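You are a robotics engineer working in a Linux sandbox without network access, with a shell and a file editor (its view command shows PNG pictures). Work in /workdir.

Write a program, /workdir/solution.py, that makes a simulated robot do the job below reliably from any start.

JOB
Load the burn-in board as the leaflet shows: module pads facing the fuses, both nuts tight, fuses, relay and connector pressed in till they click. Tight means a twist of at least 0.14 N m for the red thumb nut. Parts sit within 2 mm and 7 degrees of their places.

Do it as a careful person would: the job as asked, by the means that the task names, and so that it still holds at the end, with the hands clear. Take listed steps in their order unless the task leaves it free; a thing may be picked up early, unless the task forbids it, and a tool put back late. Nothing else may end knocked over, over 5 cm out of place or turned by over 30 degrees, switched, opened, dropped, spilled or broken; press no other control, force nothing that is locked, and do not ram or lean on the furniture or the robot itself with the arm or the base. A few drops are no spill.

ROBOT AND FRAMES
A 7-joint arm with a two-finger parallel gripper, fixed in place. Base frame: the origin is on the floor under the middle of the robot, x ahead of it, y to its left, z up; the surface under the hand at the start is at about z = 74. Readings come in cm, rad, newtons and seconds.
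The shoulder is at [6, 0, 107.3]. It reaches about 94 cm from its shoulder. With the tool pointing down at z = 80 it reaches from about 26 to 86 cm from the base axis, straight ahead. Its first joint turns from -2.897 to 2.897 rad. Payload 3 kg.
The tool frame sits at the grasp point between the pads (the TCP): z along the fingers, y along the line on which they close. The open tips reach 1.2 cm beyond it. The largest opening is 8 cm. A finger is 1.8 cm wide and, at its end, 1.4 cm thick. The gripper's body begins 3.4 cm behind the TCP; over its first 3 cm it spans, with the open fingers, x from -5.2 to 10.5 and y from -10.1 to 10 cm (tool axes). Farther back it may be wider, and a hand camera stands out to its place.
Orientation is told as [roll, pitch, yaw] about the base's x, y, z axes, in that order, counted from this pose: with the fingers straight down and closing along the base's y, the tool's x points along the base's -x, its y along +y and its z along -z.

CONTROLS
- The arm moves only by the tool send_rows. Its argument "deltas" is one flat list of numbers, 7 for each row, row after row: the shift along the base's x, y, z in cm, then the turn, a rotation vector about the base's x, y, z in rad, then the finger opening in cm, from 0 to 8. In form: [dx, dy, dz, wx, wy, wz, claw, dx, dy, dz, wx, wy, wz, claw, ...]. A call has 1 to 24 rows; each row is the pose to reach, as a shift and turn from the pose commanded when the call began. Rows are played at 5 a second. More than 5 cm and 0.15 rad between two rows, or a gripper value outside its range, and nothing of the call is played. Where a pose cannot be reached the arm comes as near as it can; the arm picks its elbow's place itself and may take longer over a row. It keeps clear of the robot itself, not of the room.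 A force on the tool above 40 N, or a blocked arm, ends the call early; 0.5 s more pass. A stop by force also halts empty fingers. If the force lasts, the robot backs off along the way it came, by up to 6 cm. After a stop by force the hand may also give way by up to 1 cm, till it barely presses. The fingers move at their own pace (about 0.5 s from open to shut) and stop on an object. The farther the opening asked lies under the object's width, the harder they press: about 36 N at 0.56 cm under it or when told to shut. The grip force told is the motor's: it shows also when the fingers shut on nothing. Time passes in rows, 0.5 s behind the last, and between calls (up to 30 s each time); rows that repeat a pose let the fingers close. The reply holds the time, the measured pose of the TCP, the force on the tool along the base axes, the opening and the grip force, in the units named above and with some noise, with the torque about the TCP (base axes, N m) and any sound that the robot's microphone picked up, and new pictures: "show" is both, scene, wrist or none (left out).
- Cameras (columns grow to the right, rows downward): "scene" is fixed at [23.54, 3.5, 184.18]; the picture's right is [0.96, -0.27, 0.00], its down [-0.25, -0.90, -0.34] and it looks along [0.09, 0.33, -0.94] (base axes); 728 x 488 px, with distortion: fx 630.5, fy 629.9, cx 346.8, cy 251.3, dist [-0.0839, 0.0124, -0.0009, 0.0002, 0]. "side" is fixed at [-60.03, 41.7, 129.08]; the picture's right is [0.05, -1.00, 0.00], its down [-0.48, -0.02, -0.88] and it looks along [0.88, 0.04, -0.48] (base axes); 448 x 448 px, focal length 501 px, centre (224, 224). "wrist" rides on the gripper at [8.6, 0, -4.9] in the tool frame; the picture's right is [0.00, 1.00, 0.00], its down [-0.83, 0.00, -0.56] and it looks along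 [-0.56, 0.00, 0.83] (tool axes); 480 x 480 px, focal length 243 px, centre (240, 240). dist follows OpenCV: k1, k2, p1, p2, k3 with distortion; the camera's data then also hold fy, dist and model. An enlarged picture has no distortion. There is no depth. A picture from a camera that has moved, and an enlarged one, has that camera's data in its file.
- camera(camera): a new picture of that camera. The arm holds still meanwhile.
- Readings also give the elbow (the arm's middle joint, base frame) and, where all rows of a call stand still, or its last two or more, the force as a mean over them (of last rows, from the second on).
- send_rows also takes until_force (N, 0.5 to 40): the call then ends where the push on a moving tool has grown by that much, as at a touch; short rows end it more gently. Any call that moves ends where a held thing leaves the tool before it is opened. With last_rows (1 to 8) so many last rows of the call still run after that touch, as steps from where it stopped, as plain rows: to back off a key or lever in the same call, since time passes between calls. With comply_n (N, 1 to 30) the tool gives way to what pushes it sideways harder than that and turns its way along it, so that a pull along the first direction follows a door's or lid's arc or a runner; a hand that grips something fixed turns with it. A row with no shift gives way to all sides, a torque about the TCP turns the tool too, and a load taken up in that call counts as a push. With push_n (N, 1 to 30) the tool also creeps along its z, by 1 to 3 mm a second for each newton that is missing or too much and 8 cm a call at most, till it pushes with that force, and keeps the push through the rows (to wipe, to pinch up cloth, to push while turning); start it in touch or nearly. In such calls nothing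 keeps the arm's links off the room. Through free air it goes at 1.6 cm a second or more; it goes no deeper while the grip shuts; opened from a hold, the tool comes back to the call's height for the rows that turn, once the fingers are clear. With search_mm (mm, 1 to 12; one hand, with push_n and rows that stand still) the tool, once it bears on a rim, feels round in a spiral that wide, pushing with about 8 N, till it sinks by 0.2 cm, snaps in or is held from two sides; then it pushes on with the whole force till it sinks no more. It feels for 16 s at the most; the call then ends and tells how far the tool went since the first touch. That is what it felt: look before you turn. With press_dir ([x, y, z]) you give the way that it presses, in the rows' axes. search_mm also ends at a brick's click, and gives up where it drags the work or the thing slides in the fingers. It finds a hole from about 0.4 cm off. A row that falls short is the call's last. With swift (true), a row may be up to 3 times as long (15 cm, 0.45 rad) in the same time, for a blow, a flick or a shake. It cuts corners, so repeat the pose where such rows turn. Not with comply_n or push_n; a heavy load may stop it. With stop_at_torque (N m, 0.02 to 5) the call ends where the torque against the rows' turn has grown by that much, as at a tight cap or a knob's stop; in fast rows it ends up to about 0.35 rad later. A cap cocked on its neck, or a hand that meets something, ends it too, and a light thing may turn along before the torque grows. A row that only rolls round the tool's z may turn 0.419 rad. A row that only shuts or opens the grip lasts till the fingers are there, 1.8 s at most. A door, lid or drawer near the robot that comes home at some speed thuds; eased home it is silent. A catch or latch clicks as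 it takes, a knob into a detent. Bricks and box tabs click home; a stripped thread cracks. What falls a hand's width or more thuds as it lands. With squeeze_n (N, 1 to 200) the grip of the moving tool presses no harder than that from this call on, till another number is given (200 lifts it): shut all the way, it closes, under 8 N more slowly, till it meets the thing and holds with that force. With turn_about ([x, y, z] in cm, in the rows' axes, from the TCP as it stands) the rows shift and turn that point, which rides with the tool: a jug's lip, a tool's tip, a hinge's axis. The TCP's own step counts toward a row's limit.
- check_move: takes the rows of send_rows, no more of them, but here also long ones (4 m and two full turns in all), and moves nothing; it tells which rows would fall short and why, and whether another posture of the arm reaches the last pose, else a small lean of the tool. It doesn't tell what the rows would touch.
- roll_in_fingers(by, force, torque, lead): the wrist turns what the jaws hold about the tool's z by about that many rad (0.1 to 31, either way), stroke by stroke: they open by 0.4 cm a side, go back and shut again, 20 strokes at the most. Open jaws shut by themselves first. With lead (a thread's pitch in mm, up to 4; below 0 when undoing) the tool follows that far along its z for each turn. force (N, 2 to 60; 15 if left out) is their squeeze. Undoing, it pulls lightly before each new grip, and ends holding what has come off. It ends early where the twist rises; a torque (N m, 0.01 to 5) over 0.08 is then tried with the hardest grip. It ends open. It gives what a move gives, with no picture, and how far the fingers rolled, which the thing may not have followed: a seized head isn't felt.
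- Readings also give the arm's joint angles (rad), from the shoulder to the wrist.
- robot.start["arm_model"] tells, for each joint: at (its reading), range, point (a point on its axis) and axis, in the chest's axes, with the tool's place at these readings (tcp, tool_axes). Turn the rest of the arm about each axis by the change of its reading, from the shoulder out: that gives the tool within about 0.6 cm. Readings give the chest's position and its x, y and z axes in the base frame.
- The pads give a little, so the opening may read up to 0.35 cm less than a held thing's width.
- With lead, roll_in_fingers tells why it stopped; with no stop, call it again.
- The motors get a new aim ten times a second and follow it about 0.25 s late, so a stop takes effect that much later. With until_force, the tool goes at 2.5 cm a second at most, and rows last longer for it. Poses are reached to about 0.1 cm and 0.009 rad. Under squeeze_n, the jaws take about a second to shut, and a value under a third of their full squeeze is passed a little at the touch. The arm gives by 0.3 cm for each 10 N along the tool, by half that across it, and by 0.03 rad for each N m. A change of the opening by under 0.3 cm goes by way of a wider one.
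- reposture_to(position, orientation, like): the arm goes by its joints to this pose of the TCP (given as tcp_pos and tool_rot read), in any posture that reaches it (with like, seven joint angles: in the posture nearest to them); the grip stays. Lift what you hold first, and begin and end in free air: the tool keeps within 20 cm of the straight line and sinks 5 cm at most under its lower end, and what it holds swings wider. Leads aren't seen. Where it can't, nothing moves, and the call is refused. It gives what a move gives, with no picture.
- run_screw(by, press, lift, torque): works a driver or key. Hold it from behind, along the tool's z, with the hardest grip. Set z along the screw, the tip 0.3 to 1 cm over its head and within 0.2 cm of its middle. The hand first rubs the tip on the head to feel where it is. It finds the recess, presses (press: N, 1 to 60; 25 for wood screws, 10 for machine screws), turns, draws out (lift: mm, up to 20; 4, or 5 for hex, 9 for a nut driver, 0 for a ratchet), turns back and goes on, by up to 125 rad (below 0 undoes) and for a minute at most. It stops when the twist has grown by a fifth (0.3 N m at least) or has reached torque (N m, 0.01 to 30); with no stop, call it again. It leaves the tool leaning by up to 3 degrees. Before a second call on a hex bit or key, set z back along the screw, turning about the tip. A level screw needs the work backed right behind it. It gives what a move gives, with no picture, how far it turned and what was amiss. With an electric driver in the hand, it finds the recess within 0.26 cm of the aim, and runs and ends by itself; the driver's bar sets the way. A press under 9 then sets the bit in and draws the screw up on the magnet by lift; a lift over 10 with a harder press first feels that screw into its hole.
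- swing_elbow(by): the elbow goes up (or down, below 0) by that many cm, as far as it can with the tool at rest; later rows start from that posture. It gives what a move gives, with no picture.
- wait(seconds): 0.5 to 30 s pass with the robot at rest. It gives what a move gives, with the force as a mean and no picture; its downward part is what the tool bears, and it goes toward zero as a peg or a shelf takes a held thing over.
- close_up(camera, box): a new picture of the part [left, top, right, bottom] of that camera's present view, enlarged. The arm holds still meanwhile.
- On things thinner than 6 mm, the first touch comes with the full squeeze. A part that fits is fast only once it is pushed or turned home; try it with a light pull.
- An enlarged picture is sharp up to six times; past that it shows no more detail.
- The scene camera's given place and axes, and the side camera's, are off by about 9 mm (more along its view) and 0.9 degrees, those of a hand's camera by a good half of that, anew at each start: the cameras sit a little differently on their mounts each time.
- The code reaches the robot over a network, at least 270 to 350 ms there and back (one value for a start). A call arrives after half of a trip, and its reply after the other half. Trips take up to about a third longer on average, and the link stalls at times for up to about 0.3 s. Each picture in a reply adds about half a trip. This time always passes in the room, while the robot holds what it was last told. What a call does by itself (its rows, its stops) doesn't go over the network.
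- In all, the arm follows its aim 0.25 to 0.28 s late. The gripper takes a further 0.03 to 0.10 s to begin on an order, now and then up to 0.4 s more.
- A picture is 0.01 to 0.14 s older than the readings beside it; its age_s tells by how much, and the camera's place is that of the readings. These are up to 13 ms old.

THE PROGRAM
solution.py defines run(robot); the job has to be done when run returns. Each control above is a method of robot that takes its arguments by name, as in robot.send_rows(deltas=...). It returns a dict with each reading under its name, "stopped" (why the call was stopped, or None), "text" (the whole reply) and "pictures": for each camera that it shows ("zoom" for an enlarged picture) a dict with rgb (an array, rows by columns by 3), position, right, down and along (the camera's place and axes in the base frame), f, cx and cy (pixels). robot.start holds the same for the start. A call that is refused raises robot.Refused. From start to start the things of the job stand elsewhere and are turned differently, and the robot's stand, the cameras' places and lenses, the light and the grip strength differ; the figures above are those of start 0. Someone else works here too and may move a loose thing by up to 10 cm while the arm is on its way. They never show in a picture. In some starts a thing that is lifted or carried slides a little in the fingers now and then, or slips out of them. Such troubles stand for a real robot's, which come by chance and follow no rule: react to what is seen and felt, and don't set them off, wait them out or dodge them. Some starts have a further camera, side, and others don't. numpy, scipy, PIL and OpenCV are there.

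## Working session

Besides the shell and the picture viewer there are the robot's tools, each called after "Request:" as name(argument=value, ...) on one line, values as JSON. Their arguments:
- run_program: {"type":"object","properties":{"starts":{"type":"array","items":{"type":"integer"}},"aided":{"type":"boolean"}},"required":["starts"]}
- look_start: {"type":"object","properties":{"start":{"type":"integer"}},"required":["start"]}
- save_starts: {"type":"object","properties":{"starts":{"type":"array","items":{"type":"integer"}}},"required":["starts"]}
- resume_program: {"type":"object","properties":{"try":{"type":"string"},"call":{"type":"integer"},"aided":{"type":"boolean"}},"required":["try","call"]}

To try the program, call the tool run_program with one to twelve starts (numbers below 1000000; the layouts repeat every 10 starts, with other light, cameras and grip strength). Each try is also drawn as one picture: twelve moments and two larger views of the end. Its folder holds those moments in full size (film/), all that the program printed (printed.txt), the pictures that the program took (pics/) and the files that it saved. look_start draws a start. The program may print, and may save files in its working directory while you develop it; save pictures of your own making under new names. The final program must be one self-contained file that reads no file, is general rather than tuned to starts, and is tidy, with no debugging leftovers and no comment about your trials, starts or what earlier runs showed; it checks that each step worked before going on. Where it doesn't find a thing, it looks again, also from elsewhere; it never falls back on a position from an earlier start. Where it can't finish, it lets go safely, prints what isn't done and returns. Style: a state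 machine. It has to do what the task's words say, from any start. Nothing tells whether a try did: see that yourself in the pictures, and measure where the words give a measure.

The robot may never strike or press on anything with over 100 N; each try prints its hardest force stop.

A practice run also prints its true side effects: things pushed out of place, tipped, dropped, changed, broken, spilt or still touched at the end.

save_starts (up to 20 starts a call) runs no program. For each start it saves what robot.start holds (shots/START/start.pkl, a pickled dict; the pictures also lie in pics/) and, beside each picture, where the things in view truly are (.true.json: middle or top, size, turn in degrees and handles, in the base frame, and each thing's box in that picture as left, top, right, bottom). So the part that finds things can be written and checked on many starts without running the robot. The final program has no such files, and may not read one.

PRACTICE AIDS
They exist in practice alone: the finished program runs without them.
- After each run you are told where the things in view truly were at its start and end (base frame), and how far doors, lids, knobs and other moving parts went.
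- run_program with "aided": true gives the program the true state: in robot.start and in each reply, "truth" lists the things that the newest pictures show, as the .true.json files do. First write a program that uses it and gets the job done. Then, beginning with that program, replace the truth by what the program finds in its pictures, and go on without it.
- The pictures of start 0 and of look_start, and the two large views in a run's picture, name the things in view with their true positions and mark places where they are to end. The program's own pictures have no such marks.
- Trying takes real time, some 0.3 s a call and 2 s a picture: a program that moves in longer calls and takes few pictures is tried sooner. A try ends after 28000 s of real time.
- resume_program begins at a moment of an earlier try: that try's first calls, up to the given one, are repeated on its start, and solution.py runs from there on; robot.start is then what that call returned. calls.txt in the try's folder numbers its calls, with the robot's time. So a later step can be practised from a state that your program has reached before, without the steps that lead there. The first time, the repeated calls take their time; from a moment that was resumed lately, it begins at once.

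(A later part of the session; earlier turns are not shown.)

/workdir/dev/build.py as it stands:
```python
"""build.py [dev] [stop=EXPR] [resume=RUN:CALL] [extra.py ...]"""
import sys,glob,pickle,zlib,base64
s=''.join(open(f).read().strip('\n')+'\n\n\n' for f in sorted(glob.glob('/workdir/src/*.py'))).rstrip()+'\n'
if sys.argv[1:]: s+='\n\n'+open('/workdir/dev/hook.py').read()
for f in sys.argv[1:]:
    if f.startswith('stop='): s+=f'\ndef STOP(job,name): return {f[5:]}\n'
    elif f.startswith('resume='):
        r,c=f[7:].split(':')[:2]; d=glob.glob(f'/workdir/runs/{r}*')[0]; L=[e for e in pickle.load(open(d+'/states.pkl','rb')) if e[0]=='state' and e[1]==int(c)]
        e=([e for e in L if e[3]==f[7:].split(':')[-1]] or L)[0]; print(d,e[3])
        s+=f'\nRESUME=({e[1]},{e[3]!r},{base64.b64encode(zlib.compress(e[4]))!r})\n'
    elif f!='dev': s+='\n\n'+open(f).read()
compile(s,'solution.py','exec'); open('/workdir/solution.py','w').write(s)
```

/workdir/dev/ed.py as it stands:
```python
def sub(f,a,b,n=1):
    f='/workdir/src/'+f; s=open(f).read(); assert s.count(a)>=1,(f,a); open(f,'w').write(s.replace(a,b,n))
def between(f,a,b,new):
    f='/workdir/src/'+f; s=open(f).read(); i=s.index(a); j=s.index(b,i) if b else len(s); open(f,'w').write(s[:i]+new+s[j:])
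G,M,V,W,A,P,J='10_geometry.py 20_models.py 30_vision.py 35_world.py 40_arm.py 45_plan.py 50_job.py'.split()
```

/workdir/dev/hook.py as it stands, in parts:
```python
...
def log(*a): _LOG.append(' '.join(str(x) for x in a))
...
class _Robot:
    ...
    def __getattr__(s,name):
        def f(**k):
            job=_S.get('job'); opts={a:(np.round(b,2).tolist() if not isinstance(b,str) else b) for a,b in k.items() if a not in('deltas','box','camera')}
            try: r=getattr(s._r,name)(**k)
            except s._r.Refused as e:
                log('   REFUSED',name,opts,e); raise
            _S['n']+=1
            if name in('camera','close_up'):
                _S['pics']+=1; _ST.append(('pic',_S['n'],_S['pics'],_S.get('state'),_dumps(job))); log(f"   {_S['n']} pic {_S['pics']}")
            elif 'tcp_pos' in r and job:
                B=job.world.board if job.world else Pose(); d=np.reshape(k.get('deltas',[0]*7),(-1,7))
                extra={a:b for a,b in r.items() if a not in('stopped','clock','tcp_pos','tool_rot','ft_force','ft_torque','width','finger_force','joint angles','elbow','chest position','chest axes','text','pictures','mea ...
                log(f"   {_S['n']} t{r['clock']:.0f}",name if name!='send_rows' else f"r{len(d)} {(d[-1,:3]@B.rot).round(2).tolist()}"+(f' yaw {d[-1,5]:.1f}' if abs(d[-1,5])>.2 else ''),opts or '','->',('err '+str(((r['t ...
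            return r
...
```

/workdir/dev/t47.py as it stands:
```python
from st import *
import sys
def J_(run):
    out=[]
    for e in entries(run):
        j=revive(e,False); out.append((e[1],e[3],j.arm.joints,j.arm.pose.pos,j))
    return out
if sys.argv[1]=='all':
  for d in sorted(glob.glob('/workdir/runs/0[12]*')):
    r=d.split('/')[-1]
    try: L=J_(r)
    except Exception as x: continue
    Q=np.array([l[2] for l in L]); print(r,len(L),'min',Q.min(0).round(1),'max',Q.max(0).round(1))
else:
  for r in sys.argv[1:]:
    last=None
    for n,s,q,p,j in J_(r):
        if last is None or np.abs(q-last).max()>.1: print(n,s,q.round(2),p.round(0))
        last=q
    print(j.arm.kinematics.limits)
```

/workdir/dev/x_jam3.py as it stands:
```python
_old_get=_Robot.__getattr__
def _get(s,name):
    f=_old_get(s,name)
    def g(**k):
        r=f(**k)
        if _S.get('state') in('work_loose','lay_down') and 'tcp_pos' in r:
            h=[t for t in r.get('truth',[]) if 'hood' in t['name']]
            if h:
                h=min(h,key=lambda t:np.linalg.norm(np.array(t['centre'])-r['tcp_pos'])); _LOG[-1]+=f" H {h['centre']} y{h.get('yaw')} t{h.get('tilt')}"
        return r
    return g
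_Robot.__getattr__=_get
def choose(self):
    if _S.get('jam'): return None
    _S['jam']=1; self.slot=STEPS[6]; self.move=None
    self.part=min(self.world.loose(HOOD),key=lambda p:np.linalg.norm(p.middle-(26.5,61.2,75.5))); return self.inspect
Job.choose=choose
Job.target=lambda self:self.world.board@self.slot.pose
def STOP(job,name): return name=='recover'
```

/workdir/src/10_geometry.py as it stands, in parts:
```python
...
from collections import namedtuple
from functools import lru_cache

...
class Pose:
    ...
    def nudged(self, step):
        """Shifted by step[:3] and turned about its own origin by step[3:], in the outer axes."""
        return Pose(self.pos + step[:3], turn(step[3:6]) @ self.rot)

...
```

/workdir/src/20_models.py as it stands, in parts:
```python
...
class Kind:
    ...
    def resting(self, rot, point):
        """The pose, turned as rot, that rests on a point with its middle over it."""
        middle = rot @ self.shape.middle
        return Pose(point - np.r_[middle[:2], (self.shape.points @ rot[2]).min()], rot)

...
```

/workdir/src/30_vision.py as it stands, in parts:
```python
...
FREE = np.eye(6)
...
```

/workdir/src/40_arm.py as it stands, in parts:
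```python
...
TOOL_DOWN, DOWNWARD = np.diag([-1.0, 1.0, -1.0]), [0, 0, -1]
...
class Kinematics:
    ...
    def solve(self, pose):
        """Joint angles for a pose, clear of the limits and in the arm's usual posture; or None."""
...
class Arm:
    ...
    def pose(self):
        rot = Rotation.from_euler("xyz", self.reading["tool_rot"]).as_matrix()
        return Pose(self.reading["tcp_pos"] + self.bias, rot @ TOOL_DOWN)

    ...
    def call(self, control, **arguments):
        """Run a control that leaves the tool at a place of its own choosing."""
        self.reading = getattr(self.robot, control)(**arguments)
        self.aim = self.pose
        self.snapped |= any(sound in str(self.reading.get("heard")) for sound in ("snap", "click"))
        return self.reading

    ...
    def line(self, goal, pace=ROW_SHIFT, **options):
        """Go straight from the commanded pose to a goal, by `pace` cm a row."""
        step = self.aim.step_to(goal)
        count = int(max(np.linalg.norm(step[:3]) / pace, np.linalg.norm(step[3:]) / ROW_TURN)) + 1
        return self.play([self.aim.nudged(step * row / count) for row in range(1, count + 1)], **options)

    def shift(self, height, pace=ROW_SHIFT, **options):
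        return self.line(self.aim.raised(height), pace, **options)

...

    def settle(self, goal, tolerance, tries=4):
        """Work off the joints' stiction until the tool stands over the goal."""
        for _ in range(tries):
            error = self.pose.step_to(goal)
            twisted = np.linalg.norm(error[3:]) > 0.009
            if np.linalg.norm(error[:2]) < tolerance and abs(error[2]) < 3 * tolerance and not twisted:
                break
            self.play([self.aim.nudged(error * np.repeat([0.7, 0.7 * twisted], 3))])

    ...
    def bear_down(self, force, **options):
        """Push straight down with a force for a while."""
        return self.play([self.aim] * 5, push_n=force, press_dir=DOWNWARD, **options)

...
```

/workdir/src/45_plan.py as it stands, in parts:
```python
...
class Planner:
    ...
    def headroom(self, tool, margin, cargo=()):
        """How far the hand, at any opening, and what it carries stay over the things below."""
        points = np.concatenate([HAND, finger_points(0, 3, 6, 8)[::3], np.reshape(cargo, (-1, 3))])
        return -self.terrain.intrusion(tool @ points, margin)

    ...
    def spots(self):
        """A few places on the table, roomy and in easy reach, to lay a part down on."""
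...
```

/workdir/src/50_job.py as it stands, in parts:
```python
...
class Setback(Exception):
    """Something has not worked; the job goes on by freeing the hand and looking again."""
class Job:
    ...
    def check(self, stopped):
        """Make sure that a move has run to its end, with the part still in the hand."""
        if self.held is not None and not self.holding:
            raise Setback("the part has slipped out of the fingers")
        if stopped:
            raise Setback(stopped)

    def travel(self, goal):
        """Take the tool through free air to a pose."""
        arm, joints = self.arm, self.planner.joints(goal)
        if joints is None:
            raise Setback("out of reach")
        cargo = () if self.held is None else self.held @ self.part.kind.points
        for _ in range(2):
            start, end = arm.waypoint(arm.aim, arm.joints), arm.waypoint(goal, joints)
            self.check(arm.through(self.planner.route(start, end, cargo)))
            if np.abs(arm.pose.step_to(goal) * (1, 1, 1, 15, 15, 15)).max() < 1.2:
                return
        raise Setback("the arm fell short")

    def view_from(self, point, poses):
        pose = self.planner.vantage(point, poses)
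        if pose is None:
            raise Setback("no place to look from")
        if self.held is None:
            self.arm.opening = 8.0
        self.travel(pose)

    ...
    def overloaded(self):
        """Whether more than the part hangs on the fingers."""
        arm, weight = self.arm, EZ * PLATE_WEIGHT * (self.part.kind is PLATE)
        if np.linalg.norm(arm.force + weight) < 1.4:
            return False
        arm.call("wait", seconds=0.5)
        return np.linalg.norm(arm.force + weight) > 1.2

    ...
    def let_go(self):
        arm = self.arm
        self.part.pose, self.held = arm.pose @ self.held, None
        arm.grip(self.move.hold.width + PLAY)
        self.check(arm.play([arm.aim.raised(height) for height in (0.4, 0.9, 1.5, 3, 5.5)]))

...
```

```bash
cd /workdir/dev && python3 t47.py 023_start36 | awk '{l=$0; gsub(/[\[\]]/," ",l); split(l,a," "); if (a[5]>0.7||a[5]<-0.7||p) print; p=(a[5]>0.7||a[5]<-0.7)}' | head -40; echo; python3 t47.py 020_start26 | awk '{l=$0; gsub(/[\[\]]/," ",l); split(l,a," "); if (a[5]>0.7||a[5]<-0.7||p) print; p=(a[5]>0.7||a[5]<-0.7)}' | head -40; grep -h REFUSED ../runs/015*/log.txt | head -2 | cut -c1-500
```

```text
283 drop [-0.53 -0.22  0.75  2.34  0.19  0.98 -0.14] [ 53.  12. 104.]
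288 drop [-0.43  0.37  0.73  1.98 -0.31  0.9   0.21] [64. 15. 96.]
291 inspect [-0.45  0.38  0.72  2.18 -0.38  0.71  0.26] [60. 15. 90.]
293 inspect [-0.48  0.31  0.69  2.44 -0.42  0.49  0.29] [53. 12. 85.]
301 carry [-0.75  0.64  0.89  2.33 -0.65  0.63 -1.27] [53. 13. 80.]
306 drop [-0.65 -0.25  1.09  2.29  0.26  0.98 -0.2 ] [ 50.  23. 104.]
311 drop [-0.38  0.51  0.93  1.92 -0.5   0.96  0.33] [61. 28. 96.]
314 inspect [-0.48  0.39  0.99  2.29 -0.53  0.7   0.37] [51. 26. 89.]
316 inspect [-0.48  0.35  0.92  2.52 -0.62  0.48  0.44] [45. 23. 84.]
324 carry [-0.14  0.4   0.53  2.51 -0.91  0.3   1.22] [45. 23. 79.]
337 inspect [-0.51  0.13  0.95  2.65 -0.24  0.43  0.72] [43. 19. 86.]
339 inspect [-0.26  0.21  0.7   2.79 -0.6   0.24  1.09] [36. 20. 80.]
351 drop [-0.92 -0.2   1.09  2.26  0.22  0.98 -0.17] [ 55.  10. 104.]
356 drop [-0.6   0.56  0.91  1.87 -0.53  0.98  0.34] [67. 13. 95.]
359 inspect [-0.58  0.48  0.94  2.27 -0.64  0.68  0.44] [55. 20. 87.]
361 inspect [-0.61  0.43  0.88  2.5  -0.77  0.48  0.55] [48. 17. 82.]
368 carry [-0.68  0.64  0.93  2.43 -1.08  0.57 -0.44] [48. 17. 79.]
373 drop [-1.65  0.56  2.16  2.47 -0.53  1.07  0.42] [ 45.  19. 104.]
378 drop [-0.67  0.36  1.15  2.19 -0.44  0.85  0.31] [55. 24. 95.]
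381 inspect [-0.53  0.49  0.92  2.23 -0.62  0.7   0.42] [55. 21. 87.]
383 inspect [-0.55  0.45  0.87  2.44 -0.74  0.52  0.52] [49. 19. 82.]
391 carry [-0.37  0.5   0.67  2.42 -0.8   0.43  0.98] [49. 19. 79.]
394 carry [-0.35  0.7   0.78  2.07 -0.79  0.69  0.42] [58. 24. 81.]
402 inspect [ 0.17  0.77  0.79  1.78 -0.69  0.89  0.92] [48. 50. 86.]
404 inspect [ 0.16  0.74  0.76  2.   -0.78  0.72  1.06] [42. 47. 81.]
410 carry [ 0.19  0.82  0.73  1.96 -0.86  0.7   0.94] [42. 47. 78.]
415 drop [-0.74  0.22  1.25  1.97 -0.22  1.11  0.15] [ 58.  25. 107.]
420 drop [-0.21  0.73  0.87  1.49 -0.58  1.2   0.32] [69. 30. 99.]
423 inspect [-0.39  0.67  0.86  1.96 -0.68  0.84  0.44] [62. 25. 87.]
425 inspect [-0.44  0.6   0.81  2.21 -0.76  0.64  0.52] [55. 21. 82.]
432 carry [ 0.98  0.56 -0.51  2.2   0.25  0.54  1.87] [55. 22. 79.]

576 inspect [ 0.84  0.04 -0.73  2.72  0.05  0.39 -1.4 ] [46.  4. 86.]
578 inspect [ 0.65  0.24 -0.6   2.7   0.52  0.27 -1.92] [45. -3. 81.]
595 recover [-0.44  0.77  1.07  2.3  -1.09  0.76  0.72] [44. 32. 81.]
597 look_nearby [-0.53  0.71  1.19  2.33 -1.    0.81  0.67] [44. 32. 85.]
599 look_nearby [-1.2   0.74  2.    2.48 -0.74  1.15  0.57] [ 38.  28. 102.]
603 inspect [-1.    1.14  1.52  2.72 -1.43  1.16 -1.97] [32. 25. 85.]
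605 inspect [-0.79  1.19  1.32  2.48 -1.52  1.12 -2.  ] [38. 28. 80.]
614 swing_upright [-0.9   0.95  1.27  2.35 -1.27  0.96  1.28] [49. 21. 83.]
631 carry [-0.8   0.97  1.21  2.37 -1.34  0.92  1.39] [47. 23. 80.]
642 verify [-0.83  0.94  1.29  2.33 -1.13  0.99  1.26] [47. 24. 84.]
645 inspect [-1.91  0.86  1.33  2.38 -1.16  0.93  0.77] [ 47. -24.  85.]
647 inspect [-1.99  0.83  1.23  2.57 -1.35  0.79  0.88] [ 41. -21.  80.]
653 lay_down [-1.65  0.86  1.15  2.4  -1.28  1.23 -0.01] [ 41. -20.  78.]
655 lay_down [-0.47  1.07  1.21  2.23 -1.12  1.36  0.46] [39. 28. 79.]
663 inspect [-1.13  1.28  1.52  2.71 -1.49  1.28 -2.62] [35. 22. 85.]
665 inspect [-0.83  1.32  1.35  2.48 -1.58  1.24 -2.56] [38. 28. 80.]
674 swing_upright [-0.96  1.17  1.36  2.35 -1.42  1.15  1.33] [49. 21. 83.]
685 carry [-0.99  1.18  1.31  2.41 -1.49  1.11  1.37] [47. 20. 80.]
686 recover [-0.95  1.23  1.28  2.31 -1.31  1.18  1.24] [47. 20. 79.]
692 look_nearby [-0.83  1.32  1.42  2.47 -1.53  1.29 -2.58] [39. 29. 83.]
695 look_nearby [-0.97  0.9   1.87  2.37 -0.91  1.29  0.68] [ 40.  30. 102.]
699 inspect [-1.11  1.38  1.52  2.69 -1.52  1.38 -2.63] [35. 22. 85.]
701 inspect [-0.83  1.42  1.38  2.46 -1.62  1.33 -2.57] [39. 29. 80.]
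708 swing_upright [-0.76  1.37  1.28  2.41 -1.65  1.23 -2.56] [39. 29. 77.]
711 swing_upright [-0.98  1.24  1.39  2.34 -1.46  1.22  1.33] [49. 21. 83.]
722 carry [-1.02  1.25  1.33  2.41 -1.52  1.17  1.37] [47. 20. 80.]
726 press [-0.93  1.32  1.29  2.23 -1.25  1.28  1.17] [48. 20. 78.]
731 verify [-0.98  1.25  1.4   2.26 -1.14  1.32  1.16] [48. 20. 84.]
734 inspect [-2.02  1.16  1.6   2.7  -1.35  1.22  1.15] [42. -9. 88.]
736 inspect [-1.95  1.13  1.45  2.75 -1.36  1.23  1.22] [37. -6. 82.]
744 carry [-1.92  1.16  1.29  2.74 -1.44  1.16  1.2 ] [36. -5. 78.]
747 carry [-1.11  1.29  1.34  2.36 -1.32  1.29  1.15] [47. 15. 80.]
758 verify [-1.14  1.22  1.4   2.38 -1.25  1.28  1.15] [47. 14. 83.]
761 inspect [-1.69  1.2   1.47  2.28 -1.35  1.26  0.57] [ 54. -14.  87.]
763 inspect [-1.85  1.21  1.39  2.48 -1.48  1.18  0.61] [ 47. -14.  82.]
769 carry [-1.8   1.23  1.29  2.46 -1.57  1.13  0.64] [ 47. -13.  79.]
772 carry [-1.33  1.27  1.34  2.51 -1.57  1.19  1.16] [47.  9. 80.]
775 press [-1.19  1.3   1.28  2.31 -1.28  1.33  1.  ] [47.  9. 78.]
780 verify [-1.24  1.23  1.4   2.34 -1.16  1.38  0.99] [47.  9. 83.]
785 look_nearby [-1.5   1.21  1.99  2.44 -1.03  1.54  0.8 ] [ 47.   9. 104.]
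   REFUSED reposture_to {'position': [20.15, 45.24, 99.25], 'orientation': [-0.0, -0.78, 0.79], 'like': [2.07, 0.43, -0.71, 2.43, -2.46, 0.32, -3.16]} it found no way there; nothing moved
   REFUSED reposture_to {'position': [20.11, 45.2, 99.37], 'orientation': [-0.0, -0.78, 0.79], 'like': [2.07, 0.42, -0.72, 2.43, -2.46, 0.32, -3.17]} it found no way there; nothing moved
```

```bash
cd /workdir/dev
cat > /tmp/e.py <<'EOF'
from ed import *
sub(J,'''        cargo = () if self.held is None else self.held @ self.part.kind.points
        for _ in range(2):
''','''        cargo = () if self.held is None else self.held @ self.part.kind.points
        for _ in range(3):
            self.mend_posture()
''')
sub(J,'''    def view_from(self, point, poses):''','''    def mend_posture(self):
        """Bring the elbow back up once it has drifted to one side; by the joints only high over the table."""
        arm = self.arm
        if arm.joints[1] > 0.35 and abs(arm.joints[2]) > 0.6:
            self.check(arm.call("swing_elbow", by=20)["stopped"])
        if abs(arm.joints[2]) > 0.9:
            self.check(arm.shift(max(10 - self.planner.headroom(arm.pose, 8), 0)))
            self.check(arm.reposture())

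    def view_from(self, point, poses):''')
sub(A,'''    def settle(self''','''    def reposture(self):
        """Take the usual posture, if the arm finds a way to it; gives the reason for a stop, or None."""
        joints, reading = self.kinematics.solve(self.pose), self.reading
        if joints is not None:
            with suppress(self.robot.Refused):
                return self.call("reposture_to", position=list(reading["tcp_pos"]), orientation=list(reading["tool_rot"]),
                                 like=joints.tolist())["stopped"]
        return None

    def settle(self''')
sub(G,'from functools','from contextlib import suppress\nfrom functools')
EOF
PYTHONPATH=. python3 /tmp/e.py; cd ..; python3 - <<'EOF'
s=open('dev/hook.py').read()
s=s.replace("""else ('T',r['ft_torque']) if _S['state']=='work_loose' else ())""","""else ('T',r['ft_torque']) if _S['state']=='work_loose' else ()),*(('Q',np.round(r['joint angles'],1).tolist()) if name in('swing_elbow','reposture_to') or abs(r['joint angles'][2])>.75 else ())""")
open('dev/hook.py','w').write(s)
EOF
python3 dev/build.py dev/x_jam3.py
```

```text
(no output)
```

Request:
run_program(starts=[68], aided=true)

```text
start 68: the program ran to its end; ended at 139 s after 71 calls; force stops 0; side effects: none; picture: runs/030_start68/film.png
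truly, at the start (base frame, cm): camera module middle [30.8, 72.3, 75.3], turned -130.0 degrees; lens hood middle [26.5, 61.2, 75.5], turned -153.0 degrees; camera module middle [13.8, 44.6, 75.8], turned -177.0 degrees; lens hood middle [30.1, 21.2, 74.9], turned -5.0 degrees; camera module middle [54.1, 38.1, 75.3], turned -46.0 degrees; lens hood middle [14.0, 33.2, 74.9], turned 34.0 degrees; camera module middle [8.2, 64.4, 75.3], turned 50.0 degrees; lens hood middle [14.9, 37.7, 74.9], turned 149.0 degrees; camera module middle [20.3, 71.1, 75.3], turned 28.0 degrees; lens hood middle [17.8, 35.9, 74.9], turned 65.0 degrees; camera module middle [21.7, 30.1, 75.3], turned -109.0 degrees; lens hood middle [7.2, 43.7, 74.9], turned -38.0 degrees; hold-down plate middle [71.5, 21.6, 76.0], turned 56.0 degrees; red thumb nut middle [54.4, 19.8, 75.2], turned -13.0 degrees; red thumb nut middle [43.5, 6.5, 74.7], turned -33.0 degrees; purple blade fuse middle [33.6, 17.2, 74.3], turned 73.0 degrees
truly, at the end (base frame, cm): camera module middle [30.8, 72.3, 75.3], turned -130.0 degrees; lens hood middle [27.8, 64.9, 74.7], turned -136.0 degrees; camera module middle [13.6, 44.4, 75.8], turned -175.0 degrees; lens hood middle [30.1, 21.2, 74.9], turned -5.0 degrees; camera module middle [54.1, 38.1, 75.3], turned -46.0 degrees; lens hood middle [14.0, 33.2, 74.9], turned 34.0 degrees; camera module middle [8.2, 64.4, 75.3], turned 50.0 degrees; lens hood middle [14.9, 37.7, 74.9], turned 149.0 degrees; camera module middle [20.3, 71.1, 75.3], turned 28.0 degrees; lens hood middle [17.9, 35.9, 74.9], turned 66.0 degrees; camera module middle [21.7, 30.1, 75.3], turned -109.0 degrees; lens hood middle [7.2, 43.7, 74.9], turned -38.0 degrees; hold-down plate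 middle [71.5, 21.6, 76.0], turned 56.0 degrees; red thumb nut middle [54.4, 19.8, 75.2], turned -13.0 degrees; red thumb nut middle [43.5, 6.5, 74.7], turned -33.0 degrees; purple blade fuse middle [33.6, 17.2, 74.3], turned 73.0 degrees
hood 1: the fingers closed to 0.00 cm, not on the part
real 230 sim 139.2 calls 71 pics 23 done 0
```

```bash
cd /workdir; cat > dev/c.sh <<'EOF'
#!/bin/bash
# c.sh RUN FROM TO [width]
sed -n "/$2/,/$3/p" /workdir/runs/$1*/log.txt | grep -v " pic [0-9]*$" | sed "s/{'push_n': \([0-9]*\), 'press_dir': \[0, 0, -1\]}/P\1/; s/\[0.0, 0.0, 0.0\]//; s/, /,/g; s/stopped in row//; s/{'until_force': \([0-9]*\)}/u\1/; s/{'position.*'like'/like/; s/  */ /g" | cut -c1-${4:-160}
EOF
chmod +x dev/c.sh; dev/c.sh 030 "== calib" "xxx" 200
```

```text
== calibrate @3 w8
 4 t7 r6 [-2.98,9.9,-15.19] -> [-0.1,4.82,21.21] F [0.8,0.6,-0.5] w 8.0 
 6 t11 r15 [-5.49,-6.3,-2.22] yaw -1.4 -> [-5.44,-1.68,19.07] F [-0.4,-0.0,-0.1] w 8.0 
 8 t15 r12 [-10.5,-3.82,3.99] yaw 1.4 -> [-15.92,-5.48,23.02] F [0.1,-0.9,0.3] w 8.0 
 10 t18 r5 [13.6,4.02,-1.39] -> [-2.14,-1.51,21.62] F [0.0,-0.1,0.1] w 8.0 Q [1.5,-0.1,-0.8,2.4,0.6,0.9,-0.5] 
 12 t20 r5 [2.31,1.03,-9.6] -> [-0.05,-0.34,11.89] F [1.1,0.3,0.5] w 8.0 Q [1.7,0.2,-0.8,2.4,0.3,0.6,-0.2] 
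 14 t23 r5 [2.39,-1.02,9.65] -> [2.32,-1.41,21.64] F [-0.4,1.0,-0.3] w 8.0 Q [2.0,-0.0,-1.1,2.4,-0.6,1.0,0.6] 
 16 t24 r1 -> [2.31,-1.4,21.64] F [-0.1,-0.1,-0.1] w 8.0 Q [2.0,-0.0,-1.1,2.4,-0.6,1.0,0.6] 
 17 t27 reposture_to like: [0.99,-0.02,-0.06,2.38,-0.61,0.96,0.55]} -> [2.31,-1.35,21.67] F [-0.3,1.1,-0.3] w 8.0 Q [1.3,-0.0,-0.4,2.4,-0.6,1.0,0.6] 
 18 t29 r5 [13.69,-4.05,1.37] -> [16.0,-5.33,23.05] F [-0.6,0.3,1.0] w 8.0 
 20 t33 r12 [-10.47,3.84,-4.0] yaw 1.4 -> [5.55,-1.63,18.97] F [0.4,-0.1,0.1] w 8.0 
== survey @21 w48
 22 t38 r13 [-5.39,-4.08,17.43] yaw -1.4 -> [-0.06,-5.68,36.39] F [0.3,-0.1,0.6] w 8.0 
 24 t42 r8 [-27.96,5.8,1.65] -> [-28.12,0.07,38.04] F [-0.4,-0.0,0.1] w 8.0 
 30 t48 r14 [56.04,0.01,0.01] -> [28.1,0.11,38.09] F [-1.0,-0.0,0.7] w 8.0 
 missing [] mount [-0.6331 -0.0538 0.0026 0.0016 0.0087 0.0029] board [39.01 36.12 75.44] -45.02 bias [-0.006 -0.037 -0.022]
 cpu 32.1
== choose @35 w108
== inspect @35 hood 1 w108
 36 t86 r16 [-57.69,15.08,-27.44] yaw 0.5 -> [-29.33,15.36,10.48] F [0.7,-0.8,0.4] w 8.0 
 38 t89 r3 [3.02,-6.32,-4.95] -> [-26.6,9.0,5.57] F [-0.0,0.1,-0.3] w 8.0 
 part [-26.53,8.91,-0.03] tilt 0.0 share 0.79 0.06 0.073
 move carry cost 0.0 lean [0,0] area 0.52 tool [-26.53,8.91,0.98] [-6.25,5.4,3.89]
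== pick @39 hood 1 w142
 40 t93 r2 [0.03,-0.03,-1.26] -> [-26.53,8.88,4.32] F [-0.1,0.1,-0.3] w 2.22 
 41 t94 r2 [0.0,0.01,-1.49] -> [-26.57,8.96,2.85] F [-0.1,0.1,0.1] w 2.22 
 42 t96 r4 [0.0,0.0,-1.57] u4 -> [-26.67,8.84,1.32] F [-0.1,-0.4,-0.4] w 2.22 
 43 t97 r2 [0.0,0.0,-0.39] u3 -> [-26.67,8.84,0.99] F [-0.0,0.1,0.3] w 2.22 
 44 t98 r1 -> [-26.55,8.89,0.96] F [1.6,0.0,1.3] w 1.43 
 45 t100 r3 [0.0,0.0,2.0] -> [-26.62,8.82,2.87] F [-1.1,-1.2,-2.5] w 1.43 
 46 t101 wait {'seconds': 0.5} -> [-26.69,8.87,2.87] F [0.1,-1.5,-2.8] w 1.43 
== work_loose @46 hood 1 w159
 47 t103 r4 [0.14,0.03,-1.91] u8 -> [-26.43,8.89,0.98] F [-1.0,-1.1,-3.1] w 1.43 T [0.05,0.05,-0.08] H [26.6,61.1,75.5] y-153.0 t1
 48 t104 r3 yaw 0.3 P5 -> [-26.49,8.94,0.97] F [-0.6,-3.0,6.6] w 1.39 T [-0.04,0.18,-0.01] H [26.6,61.1,75.5] y-153.0 t1
 49 t106 r3 yaw 0.3 P5 -> [-26.58,8.92,0.97] F [-2.7,-0.3,5.7] w 1.41 T [0.0,0.03,-0.09] H [26.6,61.1,75.5] y-153.0 t1
 50 t107 r3 yaw -0.3 P5 -> [-26.43,8.9,0.96] F [1.0,-2.4,4.3] w 1.38 T [-0.03,0.07,0.18] H [26.6,61.0,75.5] y-153.0 t1
 51 t109 r3 yaw -0.3 P5 -> [-26.4,8.93,0.98] F [1.9,-1.6,4.3] w 1.43 T [-0.08,0.07,0.09] H [26.6,61.0,75.5] y-153.0 t1
 52 t110 r3 yaw -0.3 P5 -> [-26.39,9.02,0.97] F [0.9,1.8,4.5] w 1.42 T [0.04,0.09,0.1] H [26.7,61.1,75.5] y-153.0 t5
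 53 t112 r3 yaw -0.3 P5 -> [-26.32,8.96,0.96] F [0.4,2.0,4.5] w 1.45 T [0.01,0.04,0.04] H [26.6,61.1,75.5] y-153.0 t5
 54 t113 r3 yaw 0.3 P5 -> [-26.38,8.97,0.96] F [0.1,2.4,3.6] w 1.39 T [-0.01,0.1,0.02] H [26.6,61.1,75.5] y-153.0 t5
 55 t115 r3 yaw 0.3 P5 -> [-26.44,8.92,0.94] F [1.2,-2.5,8.2] w 1.42 T [0.01,0.17,-0.16] H [26.6,61.0,75.5] y-153.0 t5
 56 t116 r3 [0.0,0.0,0.7] -> [-26.43,8.86,1.32] F [0.7,-0.4,-2.5] w 1.44 T [-0.03,0.13,-0.02] H [26.6,61.0,75.9] y-153.0 t4
 57 t118 wait {'seconds': 0.5} -> [-26.43,8.86,1.35] F [-0.1,0.3,-2.3] w 1.44 T [-0.01,0.15,-0.05] H [26.6,61.0,75.9] y-153.0 t4
 58 t119 r4 [0.0,0.0,-1.0] u6 -> [-26.44,8.9,0.96] F [1.0,1.1,-0.2] w 1.44 T [-0.04,0.16,-0.05] 4: TOUCH H [26.6,61.0,75.5] y-153.0 t5
 59 t121 r5 P15 -> [-26.48,8.98,0.9] F [2.0,-1.0,12.2] w 1.41 T [-0.07,0.12,0.01] H [26.6,61.0,75.5] y-153.0 t5
 60 t123 r5 P1 -> [-26.47,8.97,0.82] F [-0.7,3.2,2.5] w 1.41 T [-0.02,0.04,0.0] H [26.6,61.0,75.5] y-153.0 t5
 61 t124 r3 [0.0,0.0,0.7] -> [-26.45,8.77,1.24] F [-0.0,1.0,-2.7] w 1.47 T [0.02,0.01,-0.01] H [26.5,60.9,75.9] y-153.0 t4
 62 t126 wait {'seconds': 0.5} -> [-26.45,8.79,1.26] F [-0.1,0.4,-2.7] w 1.42 T [0.05,-0.01,0.08] H [26.5,60.9,75.8] y-153.0 t5
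 63 t127 r4 [0.0,0.0,-1.0] u6 -> [-26.45,8.84,0.96] F [0.8,-0.6,1.0] w 1.43 T [0.0,0.07,0.05] 4: TOUCH H [26.5,60.9,75.5] y-153.0 t5
 64 t129 r5 P15 -> [-26.5,9.0,0.87] F [0.1,-2.8,12.6] w 1.42 T [-0.1,0.16,-0.03] H [26.5,60.9,75.5] y-153.0 t5
 65 t131 r5 P1 -> [-26.42,8.82,0.79] F [-1.9,1.0,2.8] w 1.43 T [0.07,0.06,0.04] H [26.5,60.8,75.5] y-153.0 t5
 66 t133 r3 [0.0,0.0,0.7] -> [-26.31,8.76,1.27] F [-0.3,-1.1,-3.1] w 1.43 T [-0.16,-0.13,-0.11] H [26.6,60.7,76.0] y-153.0 t7
 67 t134 wait {'seconds': 0.5} -> [-26.36,8.85,1.5] F [0.0,-0.5,-2.4] w 1.42 T [0.03,-0.01,-0.02] H [26.6,60.9,76.3] y-153.0 t4
 68 t136 r4 [0.0,0.0,-1.0] u6 -> [-26.35,8.82,0.94] F [-0.7,-0.4,0.3] w 1.42 T [-0.02,-0.02,0.0] 4: TOUCH H [26.6,60.8,75.7] y-152.0 t4
 69 t137 r1 -> [-26.35,8.82,0.93] F [0.5,0.2,0.1] w 2.25 T [0.06,0.01,-0.04] H [26.5,62.4,75.4] y-173.0 t80
 70 t138 r1 [-0.2,0.07,0.02] u5 -> [-26.48,8.94,0.96] F [-0.1,-0.3,-0.1] w 2.25 T [0.03,-0.01,0.01] H [26.5,62.5,75.4] y-168.0 t78
 71 t139 r1 -> [-26.47,8.93,0.93] F [-0.0,0.0,-0.1] w 0.0 T [0.01,0.03,-0.01] H [27.8,64.9,74.7] y-136.0 t90
 SETBACK the fingers closed to 0.00 cm,not on the part
 > hood 1: the fingers closed to 0.00 cm,not on the part
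== recover @71 hood 1 w230
 > real 230 sim 139.2 calls 71 pics 23 done 0
```

```bash
cd /workdir/dev && cat > /tmp/e.py <<'EOF'
from ed import *
between(J,'        for force in (15, 20, 25):','        self.let_go()\n        raise Setback("the part is caught','''        for attempt in range(9):
            if attempt % 3:
                arm.bear_down(18)
                arm.bear_down(1)
            else:
                for way in (1, 1, -1, -1, -1, -1, 1, 1):
                    arm.line(arm.aim.nudged(FREE[5] * way * wiggle), push_n=5, press_dir=DOWNWARD)
            self.check(arm.shift(0.7, 0.3))
            if not self.overloaded():
                self.check(arm.shift(2.0, 0.7))
                self.move = self.move._replace(target=part.kind.resting(part.pose.rot, self.planner.spots()[0]))
                return self.lay_down
            arm.shift(-1, 0.3, until_force=6)
''')
EOF
PYTHONPATH=. python3 /tmp/e.py; cd ..; python3 dev/build.py "stop=GIVEUP(job,name,each=3,early=4,total=9)"
```

```text
(no output)
```

Request:
run_program(starts=[41])

```text
start 41: the program ran to its end; ended at 1316 s after 669 calls; force stops 0; side effects: none; picture: runs/031_start41/film.png
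truly, at the start (base frame, cm): camera module middle [65.8, 45.2, 75.3], turned -92.0 degrees; lens hood middle [50.6, 50.6, 74.9], turned 160.0 degrees; camera module middle [36.8, 28.9, 75.8], turned -109.0 degrees; lens hood middle [34.7, 20.9, 74.9], turned -111.0 degrees; camera module middle [30.7, 32.5, 75.3], turned -165.0 degrees; lens hood middle [38.7, 49.8, 74.9], turned -163.0 degrees; camera module middle [44.2, 48.3, 75.3], turned 150.0 degrees; lens hood middle [65.2, 32.3, 74.9], turned -98.0 degrees; camera module middle [60.5, 45.6, 75.3], turned 104.0 degrees; lens hood middle [29.2, 13.0, 74.9], turned -179.0 degrees; camera module middle [46.2, 40.4, 75.8], turned 163.0 degrees; lens hood middle [34.1, 16.9, 74.9], turned -146.0 degrees; hold-down plate middle [58.2, -28.0, 76.5], turned -48.0 degrees; red thumb nut middle [33.3, 4.8, 74.7], turned -13.0 degrees; red thumb nut middle [38.9, -37.3, 74.7], turned 27.0 degrees; purple blade fuse middle [44.6, -37.0, 74.3], turned -94.0 degrees
truly, at the end (base frame, cm): camera module middle [48.3, 14.5, 77.0], turned -89.0 degrees; lens hood middle [53.5, 14.2, 78.3], turned -80.0 degrees; camera module middle [48.4, 8.3, 77.0], turned -90.0 degrees; lens hood middle [48.3, 14.2, 78.3], turned -80.0 degrees; camera module middle [53.5, 14.5, 77.0], turned -89.0 degrees; lens hood middle [53.5, 8.0, 78.3], turned 174.0 degrees; camera module middle [53.6, 2.2, 77.0], turned -90.0 degrees; lens hood middle [48.4, 7.9, 78.3], turned -68.0 degrees; camera module middle [53.5, 8.3, 77.0], turned -89.0 degrees; lens hood middle [48.4, 1.6, 78.4], turned 150.0 degrees; camera module middle [48.4, 2.0, 77.0], turned -89.0 degrees; lens hood middle [53.6, 1.9, 78.3], turned -145.0 degrees; hold-down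 plate middle [51.0, 7.9, 80.3], turned 90.0 degrees; red thumb nut middle [51.1, -2.9, 80.4], turned 50.0 degrees; red thumb nut middle [50.9, 18.7, 80.4], turned -138.0 degrees; purple blade fuse middle [42.5, 17.7, 76.7], turned -90.0 degrees
gap 0.574 0.861271676300578
gap 0.012 0.8235294117647058
gap 0.54 0.8953488372093024
gap 0.016 0.8709677419354839
gap -0.053 0.8
gap -0.025 0.9305555555555556
gap -0.053 0.75
gap -0.061 0.9465648854961832
gap -0.041 0.75
connector: the part has slipped out of the fingers
real 2048 sim 1315.8 calls 669 pics 126 done 24
```

```bash
cd /workdir; cat > dev/s.sh <<'EOF'
#!/bin/bash
# s.sh RUN : summary
grep -E "^== (choose|recover|survey|look_|put_back|lay_down|work_loose|finish|follow|press_on)|SETBACK|REFUSED|Traceback|Error|missing|^   move|heard|swing_elbow|reposture|passed|out of reach" /workdir/runs/$1*/log.txt | sed "s/{'push_n': \([0-9]*\), 'press_dir': \[0, 0, -1\]}/P\1/; s/\[0.0, 0.0, 0.0\]//; s/, /,/g; s/{'position.*'like'/like/; s/  */ /g; s/ tool \[.*//; s/ mount.*//" | cut -c1-${2:-150}
EOF
chmod +x dev/s.sh; dev/s.sh 031
```

```text
== survey @19 w37
 21 t34 reposture_to like: [0.05,-0.21,-0.0,2.68,-0.01,0.68,-1.34]} -> [6.1,-1.45,18.85] F [-0.4,-0.9,0.4] w 7.99 Q [0.1,-0.2,-0.0,2.7,-0.0,0.7,-1.3] 
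 missing []
== choose @35 w88
 move carry cost 0.07 lean [0,0] area 0.93
== choose @55 module 1 w149
 move carry cost 0.12 lean [0,0] area 0.93
== choose @80 module 2 w207
 move carry cost 0.1 lean [0,0] area 0.93
== choose @99 module 3 w247
 move carry cost 0.07 lean [0,0] area 0.93
== choose @120 module 4 w293
 move carry cost 0.08 lean [0,0] area 0.82
== choose @140 module 5 w334
 143 t273 swing_elbow {'by': 20} -> [-34.4,-8.31,12.36] F [0.8,0.7,0.9] w 8.0 Q [0.3,0.3,0.5,2.2,-0.3,0.6,-1.8] {'out of reach,approached as far as th
 move carry cost 0.1 lean [0,0] area 0.82
== choose @164 module 6 w384
 169 t325 swing_elbow {'by': 20} -> [-38.82,-4.28,10.13] F [-0.2,0.0,0.5] w 7.99 Q [0.5,0.5,0.4,2.0,-0.3,0.7,-3.6] {'out of reach,approached as far as
 move carry cost 0.0 lean [0,0] area 0.82
== choose @189 hood 1 w440
 move carry cost 0.0 lean [0,0] area 0.82
== choose @208 hood 2 w474
 move carry cost 0.12 lean [3,3] area 0.74
== choose @228 hood 3 w533
 move carry cost 0.0 lean [0,0] area 0.82
== choose @247 hood 4 w594
 move carry cost 0.12 lean [3,3] area 0.74
== choose @265 hood 5 w652
 move carry cost 0.73 lean [18,18] area 0.62
== choose @284 hood 6 w712
 287 t555 swing_elbow {'by': 20} -> [41.05,14.68,22.78] F [0.2,0.2,-0.5] w 8.0 Q [-0.1,0.5,-0.5,1.7,0.2,1.0,0.2] {'out of reach,approached as far as t
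 move carry cost 0.21 lean [7,0] area 0.96
== choose @308 plate w754
 move carry cost 0.0 lean [0,0] area 0.58
== choose @329 nut 1 w800
== choose @346 running nut 1 down w938
 move lay_down cost 3.92 lean [17,27] area 0.39
== lay_down @356 nut 2 w964
== choose @361 nut 2 w977
 362 t725 swing_elbow {'by': 20} -> [48.03,-12.09,6.03] F [0.3,0.3,0.7] w 2.87 Q [-0.5,0.6,-0.4,2.0,0.3,1.1,-0.1] {'out of reach,approached as far as 
 move carry cost 0.0 lean [0,0] area 0.58
== choose @383 nut 2 w1033
== choose @418 running nut 2 down w1309
== choose @439 tightening nut 1 w1432
== choose @450 tightening nut 2 w1461
 move swing_upright cost 0 lean [0,90] area 0.39
 479 t957 r5 {'push_n': 8,'press_dir': [0,0,-1],'search_mm': 4} -> err [-0.08,-0.11,0.14] F [0.6,0.4,6.9] w 1.79 stopped in row 5: it sank and bears a
== choose @483 purple fuse w1566
 move lay_down cost 1.39 lean [15,15] area 0.33
== lay_down @494 orange fuse w1588
== choose @501 orange fuse w1602
 move swing_upright cost 0 lean [0,90] area 0.39
 530 t1050 r5 P12 -> err [-0.04,0.02,-0.02] F [0.3,-2.5,7.7] w 1.78 {'heard': 'snap'}
== choose @534 orange fuse w1684
 move lay_down cost 1.34 lean [18,18] area 0.32
== lay_down @544 red fuse w1699
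== choose @549 red fuse w1708
 move swing_upright cost 0 lean [0,90] area 0.39
 582 t1136 r5 {'push_n': 8,'press_dir': [0,0,-1],'search_mm': 4} -> err [-0.07,-0.15,0.13] F [1.1,-0.3,7.2] w 1.77 stopped in row 5: it sank and bears
== choose @586 red fuse w1812
 move carry cost 1.14 lean [54,6] area 0.95
 603 t1185 r5 {'push_n': 8,'press_dir': [0,0,-1],'search_mm': 4} -> err [0.05,-0.35,-0.01] F [0.4,-0.7,7.2] w 2.56 stopped in row 5: it sank and bears
== choose @607 relay w1907
 move lay_down cost 3.12 lean [30,30] area 0.23
== lay_down @619 connector w1940
 SETBACK the part has slipped out of the fingers
== recover @621 connector w1948
== look_nearby @623 connector w1951
 624 t1237 swing_elbow {'by': 20} -> [35.51,-4.28,8.5] F [-0.1,-0.6,0.3] w 0.0 Q [-1.4,0.3,0.8,2.6,1.0,0.0,-2.2] {'out of reach,approached as far as t
== choose @627 connector w1957
 move lay_down cost 6.14 lean [48,39] area 0.5
== lay_down @638 connector w1976
== choose @643 connector w1988
 644 t1276 swing_elbow {'by': 20} -> [48.4,-13.8,6.53] F [0.3,-0.6,0.5] w 3.59 Q [-1.5,0.4,0.4,2.3,0.8,0.7,-2.4] {'out of reach,approached as far as t
 move carry cost 0.0 lean [0,0] area 2.13
 663 t1306 r7 [0.0,0.0,-1.34] {'until_force': 5} -> err [-0.0,-0.03,0.03] F [0.2,-0.5,-2.7] w 2.95 stopped in row 7: TOUCH {'heard': 'snap'}
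== choose @667 connector w2044
== finish @667 w2044
```

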